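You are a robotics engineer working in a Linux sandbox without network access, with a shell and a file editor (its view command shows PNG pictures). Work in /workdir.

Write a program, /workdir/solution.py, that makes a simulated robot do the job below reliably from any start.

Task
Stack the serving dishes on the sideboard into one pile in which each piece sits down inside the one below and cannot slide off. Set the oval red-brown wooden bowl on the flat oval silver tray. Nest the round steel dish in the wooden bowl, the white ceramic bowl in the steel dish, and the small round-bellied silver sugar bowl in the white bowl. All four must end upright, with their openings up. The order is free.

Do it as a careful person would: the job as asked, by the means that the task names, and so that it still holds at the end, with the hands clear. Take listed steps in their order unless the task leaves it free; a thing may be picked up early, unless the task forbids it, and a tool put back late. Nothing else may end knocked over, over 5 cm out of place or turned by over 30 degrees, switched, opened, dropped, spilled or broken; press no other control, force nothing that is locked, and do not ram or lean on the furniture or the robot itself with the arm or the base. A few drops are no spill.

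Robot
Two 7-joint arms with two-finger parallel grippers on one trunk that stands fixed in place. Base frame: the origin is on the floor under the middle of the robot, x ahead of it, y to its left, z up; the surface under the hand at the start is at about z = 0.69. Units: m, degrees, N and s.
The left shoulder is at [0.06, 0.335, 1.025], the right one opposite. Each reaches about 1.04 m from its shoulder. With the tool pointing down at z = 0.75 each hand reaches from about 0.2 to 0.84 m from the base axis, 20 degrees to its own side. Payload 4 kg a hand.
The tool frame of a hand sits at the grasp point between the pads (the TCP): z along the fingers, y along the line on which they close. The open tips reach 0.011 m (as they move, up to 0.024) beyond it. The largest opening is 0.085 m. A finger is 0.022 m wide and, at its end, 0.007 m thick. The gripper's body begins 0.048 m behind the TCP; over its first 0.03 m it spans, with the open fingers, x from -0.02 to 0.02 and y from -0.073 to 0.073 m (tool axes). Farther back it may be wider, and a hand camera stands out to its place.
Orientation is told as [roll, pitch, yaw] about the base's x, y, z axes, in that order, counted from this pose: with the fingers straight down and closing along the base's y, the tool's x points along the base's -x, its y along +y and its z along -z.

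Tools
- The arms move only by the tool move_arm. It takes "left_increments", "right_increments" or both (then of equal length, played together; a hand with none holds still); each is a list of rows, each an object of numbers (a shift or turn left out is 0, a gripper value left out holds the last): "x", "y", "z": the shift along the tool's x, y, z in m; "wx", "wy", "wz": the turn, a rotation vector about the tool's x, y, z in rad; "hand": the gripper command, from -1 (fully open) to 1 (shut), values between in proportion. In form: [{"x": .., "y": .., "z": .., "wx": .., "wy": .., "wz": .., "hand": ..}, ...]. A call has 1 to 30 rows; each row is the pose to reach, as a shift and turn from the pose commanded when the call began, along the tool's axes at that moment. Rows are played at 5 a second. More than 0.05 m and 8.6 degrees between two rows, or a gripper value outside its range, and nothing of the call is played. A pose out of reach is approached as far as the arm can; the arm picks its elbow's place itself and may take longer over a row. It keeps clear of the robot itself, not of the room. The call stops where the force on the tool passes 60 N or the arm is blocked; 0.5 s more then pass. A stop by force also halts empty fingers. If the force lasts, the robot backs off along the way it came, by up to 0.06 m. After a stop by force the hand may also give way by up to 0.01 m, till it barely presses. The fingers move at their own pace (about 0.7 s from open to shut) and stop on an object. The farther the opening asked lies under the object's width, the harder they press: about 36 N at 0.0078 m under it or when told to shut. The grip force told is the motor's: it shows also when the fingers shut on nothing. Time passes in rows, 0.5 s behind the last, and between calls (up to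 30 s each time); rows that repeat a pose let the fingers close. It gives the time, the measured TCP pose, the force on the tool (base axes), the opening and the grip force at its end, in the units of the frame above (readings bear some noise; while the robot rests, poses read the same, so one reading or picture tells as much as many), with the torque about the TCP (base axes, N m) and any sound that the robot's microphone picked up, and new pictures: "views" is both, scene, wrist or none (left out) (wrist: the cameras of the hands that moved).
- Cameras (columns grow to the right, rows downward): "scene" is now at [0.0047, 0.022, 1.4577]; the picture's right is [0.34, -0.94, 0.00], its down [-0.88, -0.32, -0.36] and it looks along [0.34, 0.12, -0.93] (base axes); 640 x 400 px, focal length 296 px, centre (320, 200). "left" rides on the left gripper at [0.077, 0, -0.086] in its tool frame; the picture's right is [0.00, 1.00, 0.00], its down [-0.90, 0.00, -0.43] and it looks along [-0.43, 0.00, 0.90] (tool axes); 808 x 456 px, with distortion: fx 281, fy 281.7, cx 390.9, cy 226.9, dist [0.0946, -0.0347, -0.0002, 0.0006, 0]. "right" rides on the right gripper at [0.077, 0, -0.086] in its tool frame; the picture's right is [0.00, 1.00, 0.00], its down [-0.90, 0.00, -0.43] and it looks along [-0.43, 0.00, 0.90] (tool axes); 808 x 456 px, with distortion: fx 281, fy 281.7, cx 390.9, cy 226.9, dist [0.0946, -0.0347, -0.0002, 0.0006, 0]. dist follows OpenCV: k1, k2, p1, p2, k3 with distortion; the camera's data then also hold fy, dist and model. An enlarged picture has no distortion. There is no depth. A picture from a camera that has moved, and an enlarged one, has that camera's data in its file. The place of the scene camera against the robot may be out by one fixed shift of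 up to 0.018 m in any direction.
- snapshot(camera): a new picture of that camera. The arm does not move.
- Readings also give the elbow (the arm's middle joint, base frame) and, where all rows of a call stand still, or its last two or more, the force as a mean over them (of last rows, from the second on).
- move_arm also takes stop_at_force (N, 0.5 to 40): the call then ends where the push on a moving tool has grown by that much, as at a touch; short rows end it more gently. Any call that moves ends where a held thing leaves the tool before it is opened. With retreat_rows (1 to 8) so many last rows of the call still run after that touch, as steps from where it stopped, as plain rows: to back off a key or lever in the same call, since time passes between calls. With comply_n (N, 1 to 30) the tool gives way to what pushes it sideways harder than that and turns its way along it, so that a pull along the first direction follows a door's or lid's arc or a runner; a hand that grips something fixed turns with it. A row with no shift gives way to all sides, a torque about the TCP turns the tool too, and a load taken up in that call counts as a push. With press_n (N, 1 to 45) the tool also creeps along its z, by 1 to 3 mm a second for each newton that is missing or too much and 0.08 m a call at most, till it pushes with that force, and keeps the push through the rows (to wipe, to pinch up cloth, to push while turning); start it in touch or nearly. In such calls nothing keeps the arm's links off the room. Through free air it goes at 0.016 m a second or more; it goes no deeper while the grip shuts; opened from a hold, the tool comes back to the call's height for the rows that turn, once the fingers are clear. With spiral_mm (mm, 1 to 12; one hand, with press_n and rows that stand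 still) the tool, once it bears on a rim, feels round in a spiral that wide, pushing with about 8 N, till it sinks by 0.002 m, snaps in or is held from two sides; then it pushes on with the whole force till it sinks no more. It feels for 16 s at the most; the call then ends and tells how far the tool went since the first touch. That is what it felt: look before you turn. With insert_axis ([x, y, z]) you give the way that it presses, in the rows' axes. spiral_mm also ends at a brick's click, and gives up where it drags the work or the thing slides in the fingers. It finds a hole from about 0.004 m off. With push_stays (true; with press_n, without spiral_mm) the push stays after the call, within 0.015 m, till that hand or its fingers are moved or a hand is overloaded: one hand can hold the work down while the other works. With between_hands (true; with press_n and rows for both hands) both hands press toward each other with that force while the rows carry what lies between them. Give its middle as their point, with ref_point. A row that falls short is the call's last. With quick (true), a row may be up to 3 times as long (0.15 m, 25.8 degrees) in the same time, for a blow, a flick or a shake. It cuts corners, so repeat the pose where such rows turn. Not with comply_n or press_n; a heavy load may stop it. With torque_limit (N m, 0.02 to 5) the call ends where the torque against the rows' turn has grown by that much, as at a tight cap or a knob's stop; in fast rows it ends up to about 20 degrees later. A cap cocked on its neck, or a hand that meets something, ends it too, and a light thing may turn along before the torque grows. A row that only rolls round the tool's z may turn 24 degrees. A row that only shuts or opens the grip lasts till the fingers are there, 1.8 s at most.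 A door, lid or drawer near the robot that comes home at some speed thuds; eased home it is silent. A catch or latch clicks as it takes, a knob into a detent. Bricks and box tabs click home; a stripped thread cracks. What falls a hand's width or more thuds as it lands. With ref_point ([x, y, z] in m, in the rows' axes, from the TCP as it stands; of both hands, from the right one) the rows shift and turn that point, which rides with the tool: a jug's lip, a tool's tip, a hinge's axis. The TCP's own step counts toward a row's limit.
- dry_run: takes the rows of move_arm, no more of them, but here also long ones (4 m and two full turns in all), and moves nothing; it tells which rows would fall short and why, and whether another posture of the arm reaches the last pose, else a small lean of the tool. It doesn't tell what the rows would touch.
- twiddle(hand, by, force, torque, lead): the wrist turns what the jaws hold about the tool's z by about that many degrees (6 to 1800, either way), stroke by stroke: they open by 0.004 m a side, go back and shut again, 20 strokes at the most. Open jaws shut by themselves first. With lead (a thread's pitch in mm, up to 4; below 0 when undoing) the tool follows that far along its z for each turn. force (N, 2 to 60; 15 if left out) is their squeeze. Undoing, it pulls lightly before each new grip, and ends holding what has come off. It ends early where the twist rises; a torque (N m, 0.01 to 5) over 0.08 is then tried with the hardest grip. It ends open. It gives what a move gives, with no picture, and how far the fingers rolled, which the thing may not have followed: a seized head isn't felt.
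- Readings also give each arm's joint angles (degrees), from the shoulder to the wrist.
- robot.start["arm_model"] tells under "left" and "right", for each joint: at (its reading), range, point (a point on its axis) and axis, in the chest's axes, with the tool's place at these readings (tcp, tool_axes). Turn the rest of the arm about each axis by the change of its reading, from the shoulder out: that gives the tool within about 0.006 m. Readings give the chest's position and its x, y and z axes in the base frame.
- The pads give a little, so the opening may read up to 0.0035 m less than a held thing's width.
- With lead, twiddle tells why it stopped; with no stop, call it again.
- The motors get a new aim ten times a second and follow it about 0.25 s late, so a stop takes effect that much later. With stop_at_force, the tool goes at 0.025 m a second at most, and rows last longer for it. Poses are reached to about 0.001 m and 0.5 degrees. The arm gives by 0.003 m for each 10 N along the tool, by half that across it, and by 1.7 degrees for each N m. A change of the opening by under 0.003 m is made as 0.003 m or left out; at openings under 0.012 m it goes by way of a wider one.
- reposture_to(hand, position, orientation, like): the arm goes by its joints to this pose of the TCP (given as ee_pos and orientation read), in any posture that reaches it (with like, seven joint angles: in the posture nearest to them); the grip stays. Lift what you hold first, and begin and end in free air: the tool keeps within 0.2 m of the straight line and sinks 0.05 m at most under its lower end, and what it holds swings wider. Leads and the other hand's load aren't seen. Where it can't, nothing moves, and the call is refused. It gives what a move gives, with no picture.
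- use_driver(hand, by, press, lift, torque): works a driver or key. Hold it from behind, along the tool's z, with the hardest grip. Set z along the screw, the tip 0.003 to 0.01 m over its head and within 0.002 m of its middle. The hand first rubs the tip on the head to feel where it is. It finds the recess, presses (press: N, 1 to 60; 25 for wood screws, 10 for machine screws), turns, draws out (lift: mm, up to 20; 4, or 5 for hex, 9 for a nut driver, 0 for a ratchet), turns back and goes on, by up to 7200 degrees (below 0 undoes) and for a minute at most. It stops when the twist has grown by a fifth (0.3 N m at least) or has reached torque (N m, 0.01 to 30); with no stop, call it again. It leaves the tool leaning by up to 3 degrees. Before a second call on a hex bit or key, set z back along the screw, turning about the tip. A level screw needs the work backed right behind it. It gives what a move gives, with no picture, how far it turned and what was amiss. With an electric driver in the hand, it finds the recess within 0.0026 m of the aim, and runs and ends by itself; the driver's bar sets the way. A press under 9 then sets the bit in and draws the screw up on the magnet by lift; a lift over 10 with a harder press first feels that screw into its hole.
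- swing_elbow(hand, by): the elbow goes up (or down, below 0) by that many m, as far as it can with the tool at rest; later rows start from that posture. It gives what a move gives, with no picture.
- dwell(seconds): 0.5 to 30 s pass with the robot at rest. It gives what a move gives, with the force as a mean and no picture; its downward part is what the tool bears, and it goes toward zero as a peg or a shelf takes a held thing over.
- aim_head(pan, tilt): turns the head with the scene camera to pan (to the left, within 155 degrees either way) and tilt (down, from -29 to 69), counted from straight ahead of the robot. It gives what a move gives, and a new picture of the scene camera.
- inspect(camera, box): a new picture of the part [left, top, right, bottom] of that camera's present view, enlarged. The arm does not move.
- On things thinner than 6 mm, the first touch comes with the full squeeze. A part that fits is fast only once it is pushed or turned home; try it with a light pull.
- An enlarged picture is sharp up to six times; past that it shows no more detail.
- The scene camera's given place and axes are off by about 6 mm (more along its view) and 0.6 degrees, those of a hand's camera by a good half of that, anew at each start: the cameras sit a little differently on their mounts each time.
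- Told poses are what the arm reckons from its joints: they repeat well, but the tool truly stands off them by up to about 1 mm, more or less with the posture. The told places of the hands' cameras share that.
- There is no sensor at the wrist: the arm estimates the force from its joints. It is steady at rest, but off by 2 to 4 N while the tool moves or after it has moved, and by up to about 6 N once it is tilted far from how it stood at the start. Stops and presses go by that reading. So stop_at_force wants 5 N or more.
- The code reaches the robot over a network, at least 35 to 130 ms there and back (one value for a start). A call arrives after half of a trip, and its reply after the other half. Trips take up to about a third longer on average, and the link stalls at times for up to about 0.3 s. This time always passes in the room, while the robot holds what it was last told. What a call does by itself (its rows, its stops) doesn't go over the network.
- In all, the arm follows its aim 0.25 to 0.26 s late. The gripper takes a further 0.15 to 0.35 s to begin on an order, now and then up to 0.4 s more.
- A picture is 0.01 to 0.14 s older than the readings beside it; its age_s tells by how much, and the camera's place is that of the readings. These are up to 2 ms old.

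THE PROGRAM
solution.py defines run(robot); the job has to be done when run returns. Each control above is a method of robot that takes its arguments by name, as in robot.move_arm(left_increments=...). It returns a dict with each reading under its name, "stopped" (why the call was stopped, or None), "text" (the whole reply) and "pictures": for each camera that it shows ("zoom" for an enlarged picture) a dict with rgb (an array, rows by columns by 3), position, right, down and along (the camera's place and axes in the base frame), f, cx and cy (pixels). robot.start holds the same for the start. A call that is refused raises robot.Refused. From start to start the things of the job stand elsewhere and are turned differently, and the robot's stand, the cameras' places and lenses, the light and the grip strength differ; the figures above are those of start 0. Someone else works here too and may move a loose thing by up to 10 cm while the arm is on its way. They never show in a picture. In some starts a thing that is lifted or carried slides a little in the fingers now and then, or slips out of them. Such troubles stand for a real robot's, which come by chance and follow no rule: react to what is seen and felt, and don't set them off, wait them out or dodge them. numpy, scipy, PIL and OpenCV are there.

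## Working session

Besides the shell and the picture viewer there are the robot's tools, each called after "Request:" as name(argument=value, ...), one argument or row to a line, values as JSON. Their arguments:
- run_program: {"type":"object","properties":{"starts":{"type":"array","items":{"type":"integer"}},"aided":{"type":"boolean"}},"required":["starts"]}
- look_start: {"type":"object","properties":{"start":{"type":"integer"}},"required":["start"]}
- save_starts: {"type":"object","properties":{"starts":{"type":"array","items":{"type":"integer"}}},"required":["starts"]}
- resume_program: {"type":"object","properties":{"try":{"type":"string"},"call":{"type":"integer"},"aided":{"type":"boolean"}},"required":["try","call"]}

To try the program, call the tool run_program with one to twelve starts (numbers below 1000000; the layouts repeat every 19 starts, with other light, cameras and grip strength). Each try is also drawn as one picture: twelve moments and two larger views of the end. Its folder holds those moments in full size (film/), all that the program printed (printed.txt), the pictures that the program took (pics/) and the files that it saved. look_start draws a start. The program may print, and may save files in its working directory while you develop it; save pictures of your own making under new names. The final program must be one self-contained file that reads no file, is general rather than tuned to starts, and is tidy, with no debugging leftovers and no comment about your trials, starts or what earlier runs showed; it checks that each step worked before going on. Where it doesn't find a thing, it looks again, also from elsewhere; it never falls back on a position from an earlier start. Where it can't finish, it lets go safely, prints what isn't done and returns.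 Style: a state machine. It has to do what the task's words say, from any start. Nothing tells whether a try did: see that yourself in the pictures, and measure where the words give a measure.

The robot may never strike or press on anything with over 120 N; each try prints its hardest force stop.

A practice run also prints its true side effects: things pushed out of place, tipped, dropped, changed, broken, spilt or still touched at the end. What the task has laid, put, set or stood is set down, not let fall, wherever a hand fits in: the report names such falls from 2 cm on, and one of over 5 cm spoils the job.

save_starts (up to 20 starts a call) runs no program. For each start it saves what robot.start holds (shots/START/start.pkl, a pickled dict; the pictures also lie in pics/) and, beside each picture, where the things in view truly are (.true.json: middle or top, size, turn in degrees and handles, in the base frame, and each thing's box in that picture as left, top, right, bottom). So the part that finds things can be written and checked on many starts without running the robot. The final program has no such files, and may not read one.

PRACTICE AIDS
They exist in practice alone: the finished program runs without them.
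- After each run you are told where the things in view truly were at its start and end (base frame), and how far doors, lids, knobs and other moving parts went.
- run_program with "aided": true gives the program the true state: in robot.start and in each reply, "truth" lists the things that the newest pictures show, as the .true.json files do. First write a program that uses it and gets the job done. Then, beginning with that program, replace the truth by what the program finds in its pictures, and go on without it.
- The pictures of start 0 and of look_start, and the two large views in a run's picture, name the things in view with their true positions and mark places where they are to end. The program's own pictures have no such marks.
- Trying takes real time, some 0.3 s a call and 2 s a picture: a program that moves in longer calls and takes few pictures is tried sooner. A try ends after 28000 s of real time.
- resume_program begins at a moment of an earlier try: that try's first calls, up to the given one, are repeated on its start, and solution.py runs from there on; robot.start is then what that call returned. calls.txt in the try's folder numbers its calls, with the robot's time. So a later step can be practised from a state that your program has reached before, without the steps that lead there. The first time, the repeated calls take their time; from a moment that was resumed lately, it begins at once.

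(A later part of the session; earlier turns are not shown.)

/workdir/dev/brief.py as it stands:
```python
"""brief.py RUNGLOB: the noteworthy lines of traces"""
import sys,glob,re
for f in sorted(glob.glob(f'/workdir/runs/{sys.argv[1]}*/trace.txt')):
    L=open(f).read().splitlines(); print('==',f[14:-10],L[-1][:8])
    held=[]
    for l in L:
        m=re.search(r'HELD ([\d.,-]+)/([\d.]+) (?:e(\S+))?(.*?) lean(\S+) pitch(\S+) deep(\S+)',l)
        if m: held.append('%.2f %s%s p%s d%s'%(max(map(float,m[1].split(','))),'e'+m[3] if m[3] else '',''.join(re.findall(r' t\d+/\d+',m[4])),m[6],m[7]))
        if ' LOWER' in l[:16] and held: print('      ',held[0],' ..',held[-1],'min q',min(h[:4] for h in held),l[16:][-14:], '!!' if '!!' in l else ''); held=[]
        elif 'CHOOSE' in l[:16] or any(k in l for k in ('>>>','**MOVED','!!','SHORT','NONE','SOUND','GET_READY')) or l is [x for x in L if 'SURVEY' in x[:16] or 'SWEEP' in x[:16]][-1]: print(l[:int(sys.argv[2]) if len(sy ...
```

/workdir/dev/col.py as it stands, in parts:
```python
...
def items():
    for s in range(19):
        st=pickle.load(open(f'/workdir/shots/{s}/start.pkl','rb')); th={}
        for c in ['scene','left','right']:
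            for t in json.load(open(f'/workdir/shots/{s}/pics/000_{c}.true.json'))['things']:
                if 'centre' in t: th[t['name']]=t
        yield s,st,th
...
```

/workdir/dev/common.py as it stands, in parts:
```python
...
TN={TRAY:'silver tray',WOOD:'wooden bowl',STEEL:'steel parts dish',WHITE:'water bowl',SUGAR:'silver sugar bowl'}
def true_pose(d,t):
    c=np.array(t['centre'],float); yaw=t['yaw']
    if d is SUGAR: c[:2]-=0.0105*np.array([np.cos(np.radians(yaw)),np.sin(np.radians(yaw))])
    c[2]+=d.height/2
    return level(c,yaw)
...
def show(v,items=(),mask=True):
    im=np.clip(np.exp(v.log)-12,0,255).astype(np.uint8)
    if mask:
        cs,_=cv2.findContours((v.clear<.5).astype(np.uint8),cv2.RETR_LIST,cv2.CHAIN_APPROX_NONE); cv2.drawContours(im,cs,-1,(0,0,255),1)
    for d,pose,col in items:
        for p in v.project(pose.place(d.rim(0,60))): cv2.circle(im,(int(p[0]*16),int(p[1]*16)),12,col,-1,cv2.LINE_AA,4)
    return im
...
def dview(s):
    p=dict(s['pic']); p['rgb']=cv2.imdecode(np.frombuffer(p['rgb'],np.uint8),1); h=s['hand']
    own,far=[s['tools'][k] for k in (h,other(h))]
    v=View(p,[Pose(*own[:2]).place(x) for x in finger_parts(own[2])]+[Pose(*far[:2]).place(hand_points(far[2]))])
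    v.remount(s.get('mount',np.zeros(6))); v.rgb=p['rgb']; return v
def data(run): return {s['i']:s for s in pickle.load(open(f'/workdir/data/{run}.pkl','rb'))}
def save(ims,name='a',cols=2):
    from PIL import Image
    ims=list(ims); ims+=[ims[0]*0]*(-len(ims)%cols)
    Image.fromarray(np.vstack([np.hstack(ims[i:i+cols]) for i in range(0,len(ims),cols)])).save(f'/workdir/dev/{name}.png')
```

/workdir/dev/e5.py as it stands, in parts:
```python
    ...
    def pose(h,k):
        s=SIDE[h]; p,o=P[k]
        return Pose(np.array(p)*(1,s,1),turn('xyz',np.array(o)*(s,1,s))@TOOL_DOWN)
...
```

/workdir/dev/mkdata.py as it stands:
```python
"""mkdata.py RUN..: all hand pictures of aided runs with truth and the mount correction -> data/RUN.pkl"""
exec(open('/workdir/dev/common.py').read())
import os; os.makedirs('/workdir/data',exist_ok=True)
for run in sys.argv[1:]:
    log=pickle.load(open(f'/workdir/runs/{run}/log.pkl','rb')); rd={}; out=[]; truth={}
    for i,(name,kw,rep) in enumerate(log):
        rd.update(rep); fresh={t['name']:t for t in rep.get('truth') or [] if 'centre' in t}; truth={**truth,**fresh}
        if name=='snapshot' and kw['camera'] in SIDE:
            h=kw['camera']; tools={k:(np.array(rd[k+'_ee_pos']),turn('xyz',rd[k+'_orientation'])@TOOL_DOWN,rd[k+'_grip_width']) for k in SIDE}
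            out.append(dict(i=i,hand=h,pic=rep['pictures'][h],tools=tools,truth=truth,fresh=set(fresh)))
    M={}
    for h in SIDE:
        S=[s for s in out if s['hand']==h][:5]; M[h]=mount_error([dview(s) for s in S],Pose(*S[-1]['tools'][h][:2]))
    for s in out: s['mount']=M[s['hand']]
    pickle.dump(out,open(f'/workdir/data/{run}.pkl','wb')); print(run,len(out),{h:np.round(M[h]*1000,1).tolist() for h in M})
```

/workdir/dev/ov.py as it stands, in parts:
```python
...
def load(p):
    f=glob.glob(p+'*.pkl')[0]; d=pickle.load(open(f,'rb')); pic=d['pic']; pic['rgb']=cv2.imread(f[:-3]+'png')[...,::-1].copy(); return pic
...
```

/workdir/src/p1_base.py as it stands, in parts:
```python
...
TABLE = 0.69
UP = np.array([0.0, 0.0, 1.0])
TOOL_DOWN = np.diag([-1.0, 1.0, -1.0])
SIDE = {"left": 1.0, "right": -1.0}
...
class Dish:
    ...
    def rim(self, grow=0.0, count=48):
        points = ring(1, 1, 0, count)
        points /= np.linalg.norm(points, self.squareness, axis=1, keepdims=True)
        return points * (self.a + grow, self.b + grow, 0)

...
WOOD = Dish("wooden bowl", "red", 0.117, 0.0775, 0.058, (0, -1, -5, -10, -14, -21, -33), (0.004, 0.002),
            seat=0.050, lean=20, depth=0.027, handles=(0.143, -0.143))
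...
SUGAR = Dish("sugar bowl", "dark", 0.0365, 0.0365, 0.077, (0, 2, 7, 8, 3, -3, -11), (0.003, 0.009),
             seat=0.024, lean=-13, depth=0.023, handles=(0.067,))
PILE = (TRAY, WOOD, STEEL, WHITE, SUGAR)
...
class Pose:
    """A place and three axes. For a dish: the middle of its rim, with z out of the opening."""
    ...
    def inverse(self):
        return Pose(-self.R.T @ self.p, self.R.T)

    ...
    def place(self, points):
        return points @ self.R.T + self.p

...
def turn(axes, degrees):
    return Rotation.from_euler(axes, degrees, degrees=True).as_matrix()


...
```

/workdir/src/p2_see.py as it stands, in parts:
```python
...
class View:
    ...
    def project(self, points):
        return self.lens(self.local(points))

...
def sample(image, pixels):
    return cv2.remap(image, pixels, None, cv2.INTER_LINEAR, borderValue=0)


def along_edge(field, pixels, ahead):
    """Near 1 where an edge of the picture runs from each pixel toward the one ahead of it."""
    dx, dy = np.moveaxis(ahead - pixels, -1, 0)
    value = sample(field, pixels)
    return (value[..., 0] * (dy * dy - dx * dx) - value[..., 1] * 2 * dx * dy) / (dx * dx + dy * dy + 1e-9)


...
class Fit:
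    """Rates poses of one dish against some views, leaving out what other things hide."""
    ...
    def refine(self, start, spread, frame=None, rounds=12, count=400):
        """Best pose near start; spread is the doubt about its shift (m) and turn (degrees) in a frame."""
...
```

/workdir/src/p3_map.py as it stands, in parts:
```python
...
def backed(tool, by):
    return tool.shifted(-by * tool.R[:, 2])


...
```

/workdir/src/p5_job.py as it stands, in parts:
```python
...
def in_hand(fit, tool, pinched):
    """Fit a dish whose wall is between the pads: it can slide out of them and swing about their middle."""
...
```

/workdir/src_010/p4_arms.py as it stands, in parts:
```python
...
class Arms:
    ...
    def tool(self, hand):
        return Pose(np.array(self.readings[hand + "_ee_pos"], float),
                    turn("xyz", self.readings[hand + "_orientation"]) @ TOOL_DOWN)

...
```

```bash
cd /workdir; python dev/brief.py 012 190 | grep -v "CHOOSE >>> The pile\|CHOOSE [lr]" | cut -c1-190; sed -n 3,12p runs/012_start24/trace.txt | cut -c1-200
```

```text
== 012_start22 153 334s
       1.26 e3,3,0 t5/4 p-2 d28  .. 1.22 e1,2,1 t8/10 p-11 d20 min q 1.22 w0.0051 Fz4 
       1.34 e0,2,-1 t2/2 p1 d21  .. 1.50 e1,0,0 t1/0 p1 d22 min q 1.34 w0.0051 Fz-1 
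       1.72 e0,-1,0 t1/0 p1 d24  .. 1.73 e-1,0,0 t0/1 p1 d25 min q 1.37 w0.0055 Fz2 
       0.92 e1,-1,1 t0/3 p-0 d25  .. 1.19 e0,-1,2 t2/2 p1 d24 min q 0.92 | w0.0097 Fz-2 !!
153 334s SURVEY sugar 1.25/3.9 e0,-1,-1 t0/1 y5 | white c1.24 e-1,0,-1 t0/1 | steel  e-1,1,2 t0/1 | wood c0.75 e0,-1,0 y0 | tray c1.19 e0,-1,1
== 012_start23 149 316s
       1.37 e-3,-2,2 t2/0 p2 d27  .. 1.29 e0,-5,-2 t2/1 p-0 d22 min q 1.21 w0.0061 Fz-1 
       1.40 e-1,-1,0 t2/1 p1 d23  .. 1.58 e-1,0,-1 p0 d21 min q 1.40 | w0.0029 Fz-2 !!
       1.04 e-1,-1,0 p0 d26  .. 1.60 e0,0,0 t0/1 p2 d22 min q 1.04 w0.0051 Fz1 
       1.01 e0,-1,1 t0/2 p-0 d22  .. 1.11 e-1,-1,1 t1/2 p1 d22 min q 1.01 | w0.0087 Fz-0 !!
149 316s SURVEY sugar 1.27/3.6 e0,-1,-1 y-8 | white c1.27 e-1,-1,-1 | steel  e-1,-1,0 t0/1 | wood c0.83 e0,-3,0 y-1 | tray c1.20 e-1,-2,1
== 012_start24 163 345s
       1.16 e2,4,-5 t0/1 p-0 d21  .. 1.06 e1,12,-3 t6/2 p1 d17 min q 1.06 | w0.0051 Fz-2 !!
 61 158s REACH  0.40/0.9 e-18,-54,0 | **MOVED@60 steel parts dish [0.399, -0.48, 0.711]->[0.426, -0.422, 0.711] yaw -126.0->-127.0 tilt 0 | >>> The steel dish isn't where it was.
       1.40 e-1,3,0 t3/1 p1 d24  .. 1.46 e-1,2,0 p1 d19 min q 1.40 w0.0029 Fz2 
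       1.47 e0,0,0 t1/1 p1 d25  .. 1.72 e-1,1,0 t1/1 p2 d18 min q 1.47 w0.0029 Fz2 
       0.97 e0,0,1 t2/3 p-0 d23  .. 1.11 e0,0,2 t6/3 p2 d23 min q 0.97 | w0.0093 Fz-2 !!
163 345s SURVEY sugar 1.27/3.9 e0,-1,0 t0/1 y-0 | white c1.29 e0,0,-1 t0/1 | steel  e-1,0,0 t0/1 | wood c0.78 e0,-2,0 y0 | tray c1.37 e0,0,1
== 012_start25 168 373s
       1.44 e1,-2,-3 t2/2 p-0 d21  .. 1.48 e2,2,-4 t1/0 p-0 d10 min q 1.42 w0.0048 Fz-5 
 62 160s REACH  0.43/0.9 e-17,-48,0 | **MOVED@61 steel parts dish [0.369, -0.598, 0.711]->[0.39, -0.547, 0.711] yaw 71.0->71.0 tilt 0 | >>> The steel dish isn't where it was.
       1.12 e-5,-5,-4 t2/2 p1 d17  .. 1.45 e-1,2,0 t1/0 p2 d20 min q 1.12 w0.0029 Fz2 
       1.66 e1,-2,-2 t1/0 p0 d22  .. 1.65 e2,-1,-1 p0 d23 min q 1.54 | w0.0052 Fz-2 !!
       0.89 e2,8,-11 t7/4 p4 d19  .. 0.99 e2,5,3 t10/5 p10 d28 min q 0.89  | w0.0100 Fz2 !!
168 373s SURVEY sugar 1.08/3.4 0.63/3.8 0.53/4.0 0.53/2.8 1.07/3.4 e0,5,-3 t0/2 y1 | white c1.03 e4,8,-4 t0/2 | steel  e1,3,-1 t0/5 | wood c0.78 e0,1,-3 y-2 | tray c0.98 e1,2,1
== 012_start27 154 339s
       1.50 e-2,0,0 p0 d24  .. 1.62 e1,3,-3 t1/1 p0 d22 min q 1.46 w0.0051 Fz-2 
       1.02 e0,-3,-1 t1/1 p-1 d22  .. 1.40 e-1,2,0 t1/1 p-0 d21 min q 1.02 w0.0027 Fz0 
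       1.32 e0,-2,-1 t1/1 p-0 d23  .. 1.61 e4,1,-1 t1/1 p-0 d22 min q 1.32 | w0.0051 Fz-0 !!
       0.79 e2,9,-7 t9/4 p7 d19  .. 1.02 e0,3,-1 t6/3 p3 d25 min q 0.79 | w0.0100 Fz-1 !!
154 339s SURVEY sugar 1.21/3.5 e2,2,-4 t0/3 y3 | white c1.17 e4,0,-4 t0/3 | steel  e1,3,0 t0/4 | wood c0.73 e0,3,-3 y-2 | tray c1.29 e1,3,1
== 012_start28 161 334s
       1.41 e-4,-2,-6 t4/1 p2 d15  .. 1.55 e1,1,-3 t2/0 p6 d19 min q 1.41 w0.0052 Fz-3 
       1.37 e-1,-3,0 t1/2 p1 d22  .. 1.50 e-1,1,0 t2/2 p4 d16 min q 1.34 w0.0027 Fz3 
       1.35 e-1,-2,0 t1/1 p1 d24  .. 1.73 e1,-1,-1 t0/1 p2 d16 min q 1.35 | w0.0027 Fz-1 !!
       0.96 e-1,1,0 t2/4 p1 d24  .. 1.15 e5,1,-4 t4/5 p23 d1 min q 0.96 | w0.0072 Fz-1 !!
161 334s SURVEY sugar 1.07/3.4 0.48/3.3 0.46/3.3 0.42/4.0 1.09/3.4 e2,-1,-4 y67 | white c0.98 e2,0,-5 | steel  e0,0,0 t0/2 | wood c0.78 e0,-1,-3 y-3 | tray c1.26 e0,1,1
 33 106s REACH  1.30/0.8 e1,3,0 y-4 | 1.17/0.6 e5,-3,0 y-3
 35 110s GRIP   w0.0067 Fz-4
 38 113s CARRY  HELD 1.15,1.16,1.09,1.15/1.2 e2,4,-5 t0/1 y-1 lean-20 pitch-0 deep21 | tray 1.89/0.6 e-1,-2,1
 41 118s CARRY  HELD 1.17,1.17,1.15,1.17/1.2 e2,-3,-3 t4/4 y-7 lean-22 pitch-4 deep20 | tray 1.53/0.4 1.54/0.4 1.51/0.3 1.26/0.3 e0,0,1
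 43 118s CARRY  HELD 1.01,1.06,1.06,1.03/1.0 e1,12,-3 t6/2 y-3 lean-20 pitch1 deep17 | tray 1.62/0.9 e-1,2,1
 44 126s LOWER  !!@44  row 28 (left hand): the force on the tool changed by as much as  | w0.0051 Fz-2
 55 144s SURVEY sugar 0.75/1.8 0.75/1.8 0.74/1.8 0.46/3.5 0.49/3.2 e1,0,-1 y-1 | white 1.61/1.1 e-1,0,0 | steel 1.62/2.0 e0,0,0 | wood 1.23/3.9 e0,1,0 y-1 | tray c1.28 e0,0,1
 58 153s CHOOSE right steel->wood side -90->-87 yaw -180->-177
 61 158s REACH  0.40/0.9 e-18,-54,0 | **MOVED@60 steel parts dish [0.399, -0.48, 0.711]->[0.426, -0.422, 0.711] yaw -126.0->-127.0 tilt 0 | >>> The steel dish isn't where it was.
 69 174s SURVEY sugar 0.91/1.3 0.90/1.3 0.55/1.6 0.91/1.3 0.57/1.8 e1,0,-1 y-1 | white 1.75/0.6 e0,-1,0 | steel 0.71/1.4 1.43/1.4 1.43/1.4 1.41/1.4 0.15/2.0 e0,1,0 | wood 1.36/2.0 e0,-1,0 y-1 | tray c
```

```bash
cd /workdir; export OMP_NUM_THREADS=1 OPENBLAS_NUM_THREADS=1; (python dev/mkdata.py 011_start20 011_start21 011_start26 011_start37 012_start22 & python dev/mkdata.py 012_start23 012_start24 012_start25 012_start27 012_start28; wait) >/dev/null; cat > dev/carries.py <<'E'
exec(open('/workdir/dev/common.py').read())
cv2.setNumThreads(1)
def carries(run):
    """dish, hand, pinched, [(own shot, other shot)]"""
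    log=pickle.load(open(f'/workdir/runs/{run}/log.pkl','rb')); D=data(run); rd={}; tr={}; out=[]; cur=None
    for i,(n,kw,rep) in enumerate(log):
        before=dict(tr); rd.update({k:v for k,v in rep.items() if k!='pictures'}); tr.update({t['name']:t for t in rep.get('truth') or [] if 'centre' in t})
        hs=[h for h in SIDE if rd[h+'_grip_force']>8 and 0.001<rd[h+'_grip_width']<0.016]
        if hs and not cur:
            h=hs[0]; tool=Pose(np.array(rd[h+'_ee_pos']),turn('xyz',rd[h+'_orientation'])@TOOL_DOWN)
            d=min(PILE[1:],key=lambda d:np.linalg.norm(true_pose(d,before[TN[d]]).place(d.rim())-tool.p,axis=1).min())
            cur=(d,h,tool.inverse()@true_pose(d,before[TN[d]]),[]); out.append(cur)
        if not hs: cur=None
        if cur and i in D and D[i]['hand']==cur[1] and i+1 in D: cur[3].append((D[i],D[i+1]))
    return out
def err(d,p,t):
    c=np.array(t['centre'],float); yaw=np.radians(t['yaw'])
    if d is SUGAR: c[:2]-=0.0105*np.array([np.cos(yaw),np.sin(yaw)])
    return (p.p-p.R[:,2]*d.height/2-c)*1000
RUNS='011_start20 011_start21 011_start26 011_start37 012_start22 012_start23 012_start24 012_start25 012_start27 012_start28'.split()
E
cat > dev/t14.py <<'E'
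exec(open('/workdir/dev/carries.py').read())
ims=[]
for run,dd,ks in (('012_start24',WOOD,(0,-1)),('012_start25',SUGAR,(0,-1)),('012_start28',SUGAR,(-1,)),('012_start25',WOOD,(0,))):
    for d,h,pin,L in carries(run):
        if d is dd:
            for k in ks:
                a,b=L[k]; vs=[dview(a),dview(b)]; tool=Pose(*a['tools'][h][:2]); s=in_hand(Fit(d,vs),tool,pin)
                im=show(vs[0],[(d,tool@pin,(0,255,0)),(d,s.pose,(255,0,255))],False); im=(255*(im/255)**.7).astype(np.uint8)
                cv2.putText(im,f'{run} {a["i"]} q{s.quality:.2f} {err(d,s.pose,a["truth"][TN[d]]).round()} nominal {err(d,tool@pin,a["truth"][TN[d]]).round()}',(5,15),0,0.5,(0,255,255),1); ims.append(im)
save(ims)
E
python dev/t14.py
```

```text
(no output)
```

View /workdir/dev/a.png

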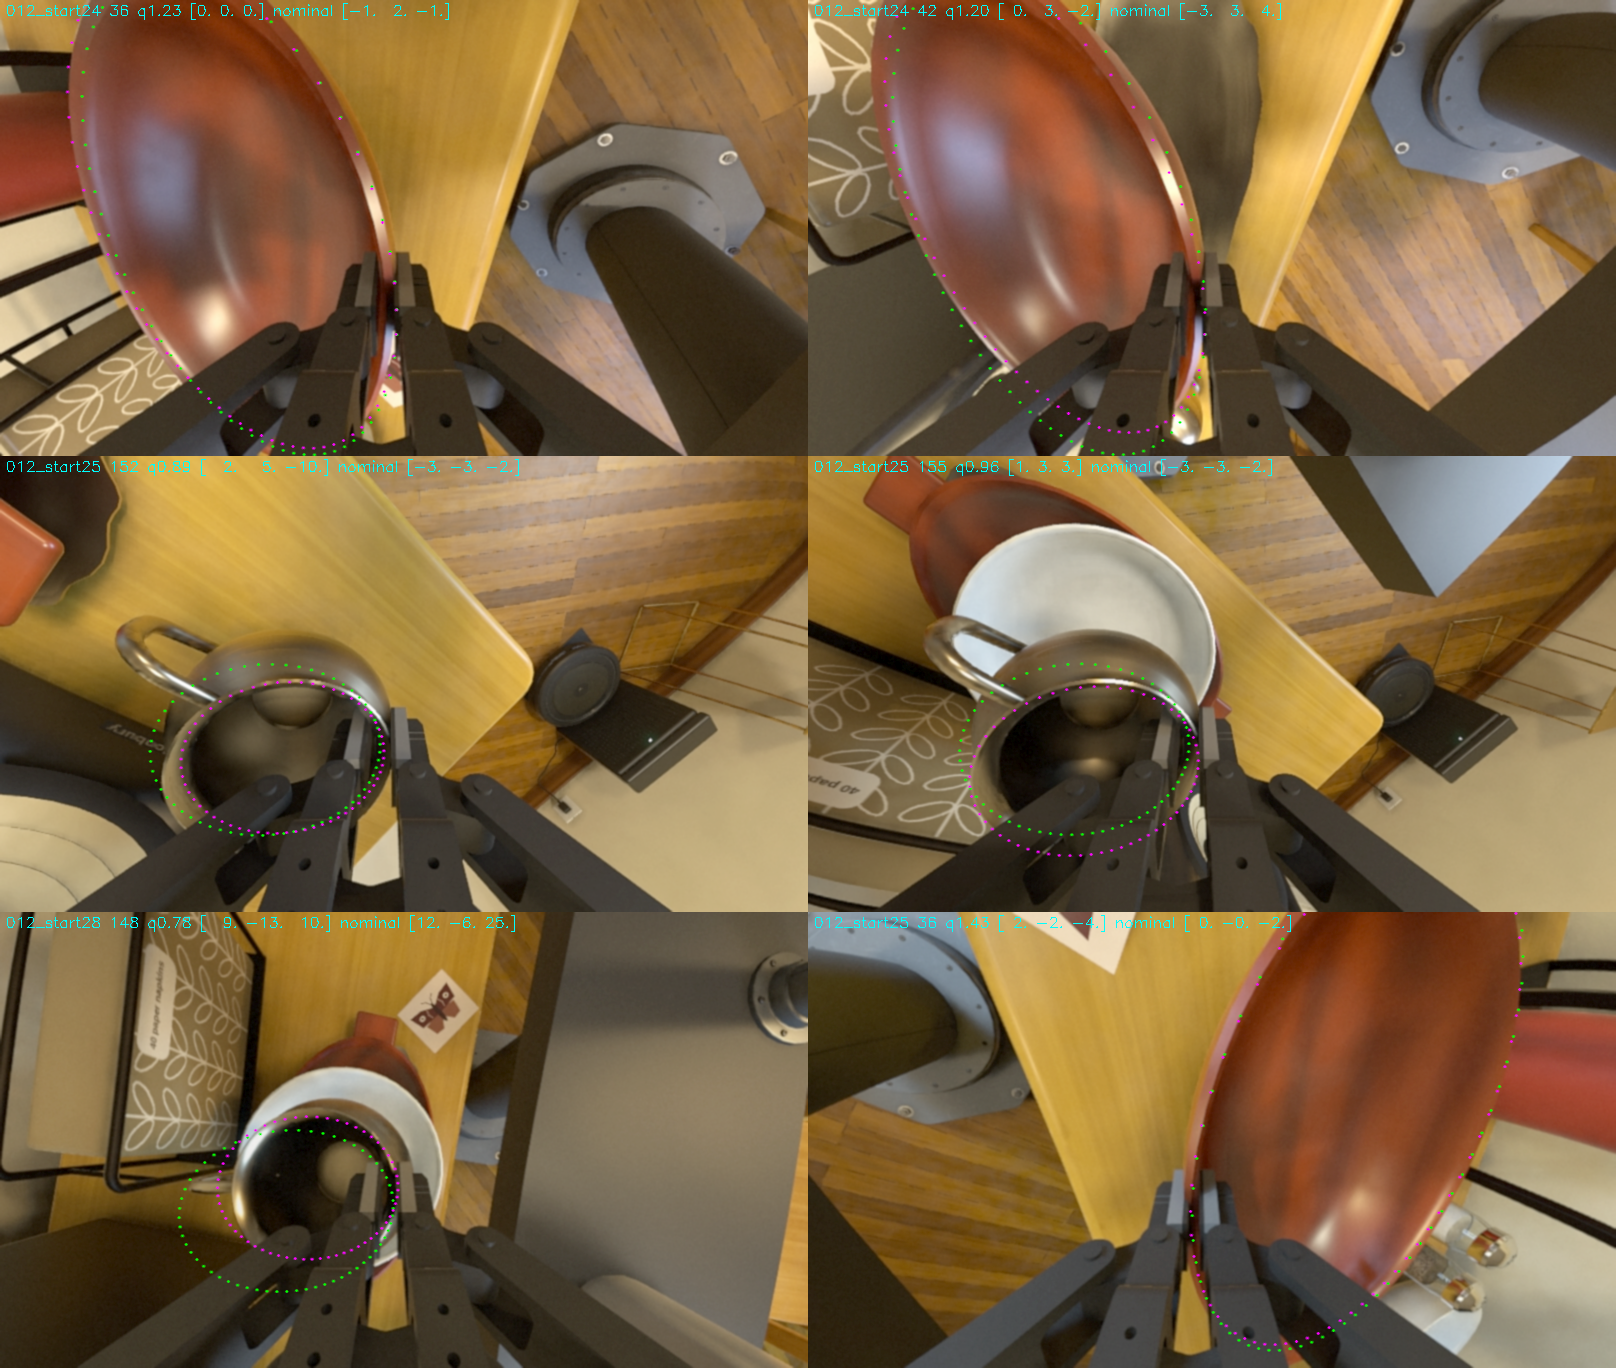

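```bash
cd /workdir; cat > dev/t15.py <<'E'
exec(open('/workdir/dev/carries.py').read())
gs=np.arange(-12,4.1,1); zs=np.arange(-3,16,1); acc={d:[] for d in (WOOD,SUGAR)}
for run in RUNS:
    D=data(run)
    for i,s in D.items():
        for d in acc:
            if TN[d] not in s['fresh'] or s['truth'][TN[d]]['tilt']: continue
            P=true_pose(d,s['truth'][TN[d]])
            if abs(P.p[2]-TABLE-d.height)>.001 or np.linalg.norm(P.p-s['pic']['position'])>0.23 or s['tools'][s['hand']][2]<0.03: continue
            v=dview(s); pts=np.array([[d.rim(g/1000,60)-z/1000*UP for g in gs] for z in zs]).reshape(-1,60,3); px=v.project(P.place(pts)); c=sample(v.clear,px)
            acc[d].append(((along_edge(v.edges[0],px,px+np.roll(px,1,1)-np.roll(px,-1,1))*c).sum(1)/(c.sum(1)+1)).reshape(len(zs),-1))
for d in acc:
    m=np.mean(acc[d],0); print(d.name,len(acc[d])); print('   ',' '.join('%3d'%g for g in gs))
    for z,r in zip(zs,m): print('%3d'%z,' '.join('%3d'%round(100*x) for x in r))
E
python dev/t15.py
```

```text
wooden bowl 20
    -12 -11 -10  -9  -8  -7  -6  -5  -4  -3  -2  -1   0   1   2   3   4
 -3  30  28  28  27  31  34  38  39  34  27  26  28  21  13  14  17  11
 -2  33  32  32  30  27  27  32  37  41  38  37  34  23  16  18  19  10
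 -1  28  31  34  35  33  29  31  32  32  37  45  46  31  24  26  18  11
  0  26  28  31  33  34  37  37  35  31  32  37  41  38  39  39  24  15
  1  24  26  28  30  32  36  39  39  38  36  35  31  31  43  43  33  24
  2  20  24  25  27  31  35  39  38  41  40  36  31  30  42  37  35  30
  3  17  18  20  23  27  31  37  40  43  42  35  30  35  39  36  32  29
  4  16  16  17  20  23  27  31  38  41  42  37  33  38  35  34  32  29
  5  16  15  16  18  20  23  28  32  37  37  36  40  41  35  32  29  26
  6  16  15  14  16  19  23  26  27  30  30  34  41  39  38  34  28  25
  7  15  16  14  17  19  21  25  25  25  25  30  37  36  38  34  29  27
  8  14  14  15  17  19  22  24  22  21  23  31  31  31  34  31  28  28
  9  14  13  15  18  21  22  22  19  20  23  29  27  29  28  25  25  26
 10  14  14  16  19  21  23  22  17  18  24  26  25  26  23  20  21  22
 11  15  14  17  19  22  23  19  18  20  24  23  25  24  19  16  18  19
 12  16  17  18  20  22  23  18  18  23  24  22  23  21  17  16  16  17
 13  16  17  20  22  23  20  19  19  24  23  23  23  18  15  15  16  16
 14  18  18  22  24  23  19  18  22  24  23  23  21  17  15  15  14  16
 15  19  20  21  24  22  20  20  23  23  23  24  19  14  14  15  14  14
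sugar bowl 26
    -12 -11 -10  -9  -8  -7  -6  -5  -4  -3  -2  -1   0   1   2   3   4
 -3   9  11  13  17  19  20  21  24  29  33  33  37  35  25  15   8   5
 -2   8  11  14  16  19  19  22  26  31  35  36  38  38  28  17   9   5
 -1   9  10  12  15  17  19  24  27  33  36  37  39  36  32  20  11   5
  0   7   9  10  13  17  20  24  29  35  37  38  39  35  32  23  12   6
  1   8  10  12  12  17  20  25  32  37  40  39  39  36  30  25  15   8
  2   8   9  12  12  13  19  24  35  39  42  41  38  35  29  25  19  10
  3   8   8  10  10  12  18  24  35  42  43  44  37  34  27  25  21  13
  4   8   7  10  10  13  16  25  34  45  44  44  39  33  26  23  20  17
  5   8   8   9  11  13  17  26  34  45  47  44  41  33  26  21  18  19
  6   8   8   8  10  11  18  24  34  44  47  45  41  34  25  19  17  19
  7   8   8   8   9  11  19  25  34  44  46  46  41  34  25  19  17  20
  8   7   8   8  10  12  21  26  32  43  44  45  41  34  25  20  19  22
  9   6   8   7  10  15  21  27  32  40  44  43  39  33  24  21  21  23
 10   6   7   8   9  16  22  26  34  36  43  42  38  32  24  22  23  26
 11   7   7   9  11  17  23  26  34  35  38  40  36  30  25  23  25  28
 12   7   7   8  13  18  23  28  32  36  36  36  34  28  25  23  26  29
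 13   7   7   9  14  21  22  29  31  35  35  33  31  27  25  25  27  30
 14   7   6  11  15  21  24  28  31  34  33  31  27  24  24  26  29  31
 15   8   9  11  17  20  25  27  30  32  31  28  25  23  24  27  30  33
```

```bash
cd /workdir; cat > dev/ev4.py <<'E'
exec(open('/workdir/dev/carries.py').read())
from collections import defaultdict
def V0(fit,tool,st): return in_hand(fit,tool,st['pin'])
def mk(coarse,margin,sx,w=1):
    def f(fit,tool,st):
        if coarse:
            fit=Fit(fit.dish,[__import__('copy').copy(v) for v in fit.views]); fit.views[0].edges=[fit.views[0].edges[1]]*2
        pads=backed(tool,-0.012); anchor=st.setdefault('anchor',st['pin'])
        stay=fit.refine(tool@anchor,np.array((0.001,0.001,0.0012,1.5,1,1))*w,pads,9,200)
        if st.get('n'):
            rivals=[fit.refine(backed(tool,-s)@st['pin'],(sx,0.0015,0.003,2,3+500*s,1.5),pads) for s in (0.004,0.010,0.018)]
            best=max(rivals,key=lambda e:e.quality)
            if best.quality>stay.quality+margin: st['anchor']=tool.inverse()@best.pose; return best
        st['n']=1
        return stay
    return f
VS={'old':V0,'fine.1':mk(0,.1,.0015),'coarse.1':mk(1,.1,.0015),'coarse.05':mk(1,.05,.0015)}
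res=defaultdict(list); rng=np.random.default_rng(1)
for run in RUNS[int(sys.argv[1])::2]:
    for d,h,pin,L in carries(run):
        pin=pin@Pose(rng.normal(0,.001,3)*(1,1,0),turn('z',rng.normal(0,1))); sts={k:{'pin':pin} for k in VS}
        for a,b in L:
            fit=Fit(d,[dview(a),dview(b)]); tool=Pose(*a['tools'][h][:2]); t=a['truth'][TN[d]]
            for k,f in VS.items():
                s=f(fit,tool,sts[k]); e=err(d,s.pose,t); res[d.name,k].append((np.hypot(*e[:2]),abs(e[2]),abs(s.pose.tilt-t['tilt']),s.quality,run[-2:]+':%d'%a['i']))
            e=err(d,tool@pin,t); res[d.name,'none'].append((np.hypot(*e[:2]),abs(e[2]),abs((tool@pin).tilt-t['tilt']),0,run[-2:]+':%d'%a['i']))
pickle.dump(dict(res),open('/tmp/r%s.pkl'%sys.argv[1],'wb'))
E
cat > dev/ev4b.py <<'E'
import pickle,numpy as np
a,b=[pickle.load(open('/tmp/r%d.pkl'%i,'rb')) for i in (0,1)]
for k in a:
    L=a[k]+b[k]; r=np.array([x[:4] for x in L]); print('%-11s %-10s n%d'%(*k,len(r)),*['%s %4.1f %4.1f %4.1f |'%(n,*np.percentile(r[:,i],[50,90,100])) for i,n in enumerate(('xy','z','tilt'))],'q %.2f %.2f'%tuple(np.percentile(r[:,3],[0,50])),L[r[:,0].argmax()][4],L[r[:,1].argmax()][4])
E
export OMP_NUM_THREADS=1 OPENBLAS_NUM_THREADS=1; time (python dev/ev4.py 0 & python dev/ev4.py 1; wait); python dev/ev4b.py
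```

```text
wooden bowl old        n32 xy  3.5  6.3 10.9 | z  2.9  5.8  8.8 | tilt  0.6  2.9  3.9 | q 1.07 1.36 24:42 20:39
wooden bowl fine.1     n32 xy  3.5  6.8 10.1 | z  1.7  4.8 10.0 | tilt  0.4  1.6  3.2 | q 1.10 1.32 20:39 20:39
wooden bowl coarse.1   n32 xy  3.1  6.2  6.8 | z  1.2  2.8  4.9 | tilt  0.4  1.3  2.8 | q 1.15 1.35 20:36 24:42
wooden bowl coarse.05  n32 xy  3.2  7.5 10.0 | z  1.8  4.8  9.7 | tilt  0.5  1.5  2.8 | q 1.15 1.38 26:39 20:39
wooden bowl none       n32 xy  4.2  6.7  7.4 | z  1.1  5.4 12.5 | tilt  0.8  4.0  6.3 | q 0.00 0.00 22:36 22:42
steel dish  old        n38 xy  1.6  2.6  4.2 | z  0.4  1.6  4.2 | tilt  0.5  1.5  3.3 | q 1.05 1.40 37:67 27:69
steel dish  fine.1     n38 xy  1.5  2.4  3.6 | z  0.5  1.5  3.7 | tilt  0.4  1.3  2.0 | q 1.01 1.34 28:76 27:69
steel dish  coarse.1   n38 xy  1.4  2.3  2.9 | z  0.5  1.5  3.7 | tilt  0.5  1.6  2.9 | q 1.09 1.41 20:66 27:69
steel dish  coarse.05  n38 xy  1.4  2.5  3.1 | z  0.5  1.6  3.7 | tilt  0.6  1.6  2.9 | q 1.09 1.41 25:84 27:69
steel dish  none       n38 xy  2.5  3.8  6.2 | z  1.9  9.3 12.7 | tilt  1.4  2.2  7.7 | q 0.00 0.00 28:82 37:73
white bowl  old        n40 xy  1.9  2.9  3.1 | z  0.7  1.6  2.4 | tilt  0.6  0.9  1.0 | q 1.01 1.59 25:126 25:117
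white bowl  fine.1     n40 xy  1.7  2.5  4.5 | z  0.7  1.1  2.0 | tilt  0.5  0.8  1.4 | q 0.84 1.57 26:105 25:126
white bowl  coarse.1   n40 xy  1.6  2.7  3.2 | z  0.6  1.5  1.9 | tilt  0.5  1.0  1.5 | q 0.93 1.60 26:105 28:110
white bowl  coarse.05  n40 xy  1.8  3.4  4.0 | z  0.6  2.2  3.2 | tilt  0.5  0.9  1.4 | q 0.93 1.62 25:120 27:103
white bowl  none       n40 xy  3.8  5.2  5.8 | z  0.8  3.9  7.4 | tilt  0.4  1.0  1.9 | q 0.00 0.00 26:105 28:113
sugar bowl  old        n28 xy  1.5  4.6 15.5 | z  1.5  3.8  9.6 | tilt  1.4  2.8 21.6 | q 0.77 0.96 28:148 28:148
sugar bowl  fine.1     n28 xy  1.3  3.4  5.4 | z  1.4  2.9  5.9 | tilt  1.8  3.4 14.1 | q 0.60 0.92 25:155 25:152
sugar bowl  coarse.1   n28 xy  1.3  3.5  6.3 | z  1.4  3.2  6.4 | tilt  1.6  3.2 13.9 | q 0.66 0.96 25:152 25:152
sugar bowl  coarse.05  n28 xy  1.4  4.4  8.1 | z  1.5  3.5  7.4 | tilt  1.6  3.2 16.2 | q 0.66 0.98 27:141 27:141
sugar bowl  none       n28 xy  2.4  4.9 22.8 | z  1.5  4.7 25.3 | tilt  2.8  4.1 27.3 | q 0.00 0.00 28:145 28:148
real	2m13.613s
user	4m13.099s
sys	0m0.554s
```

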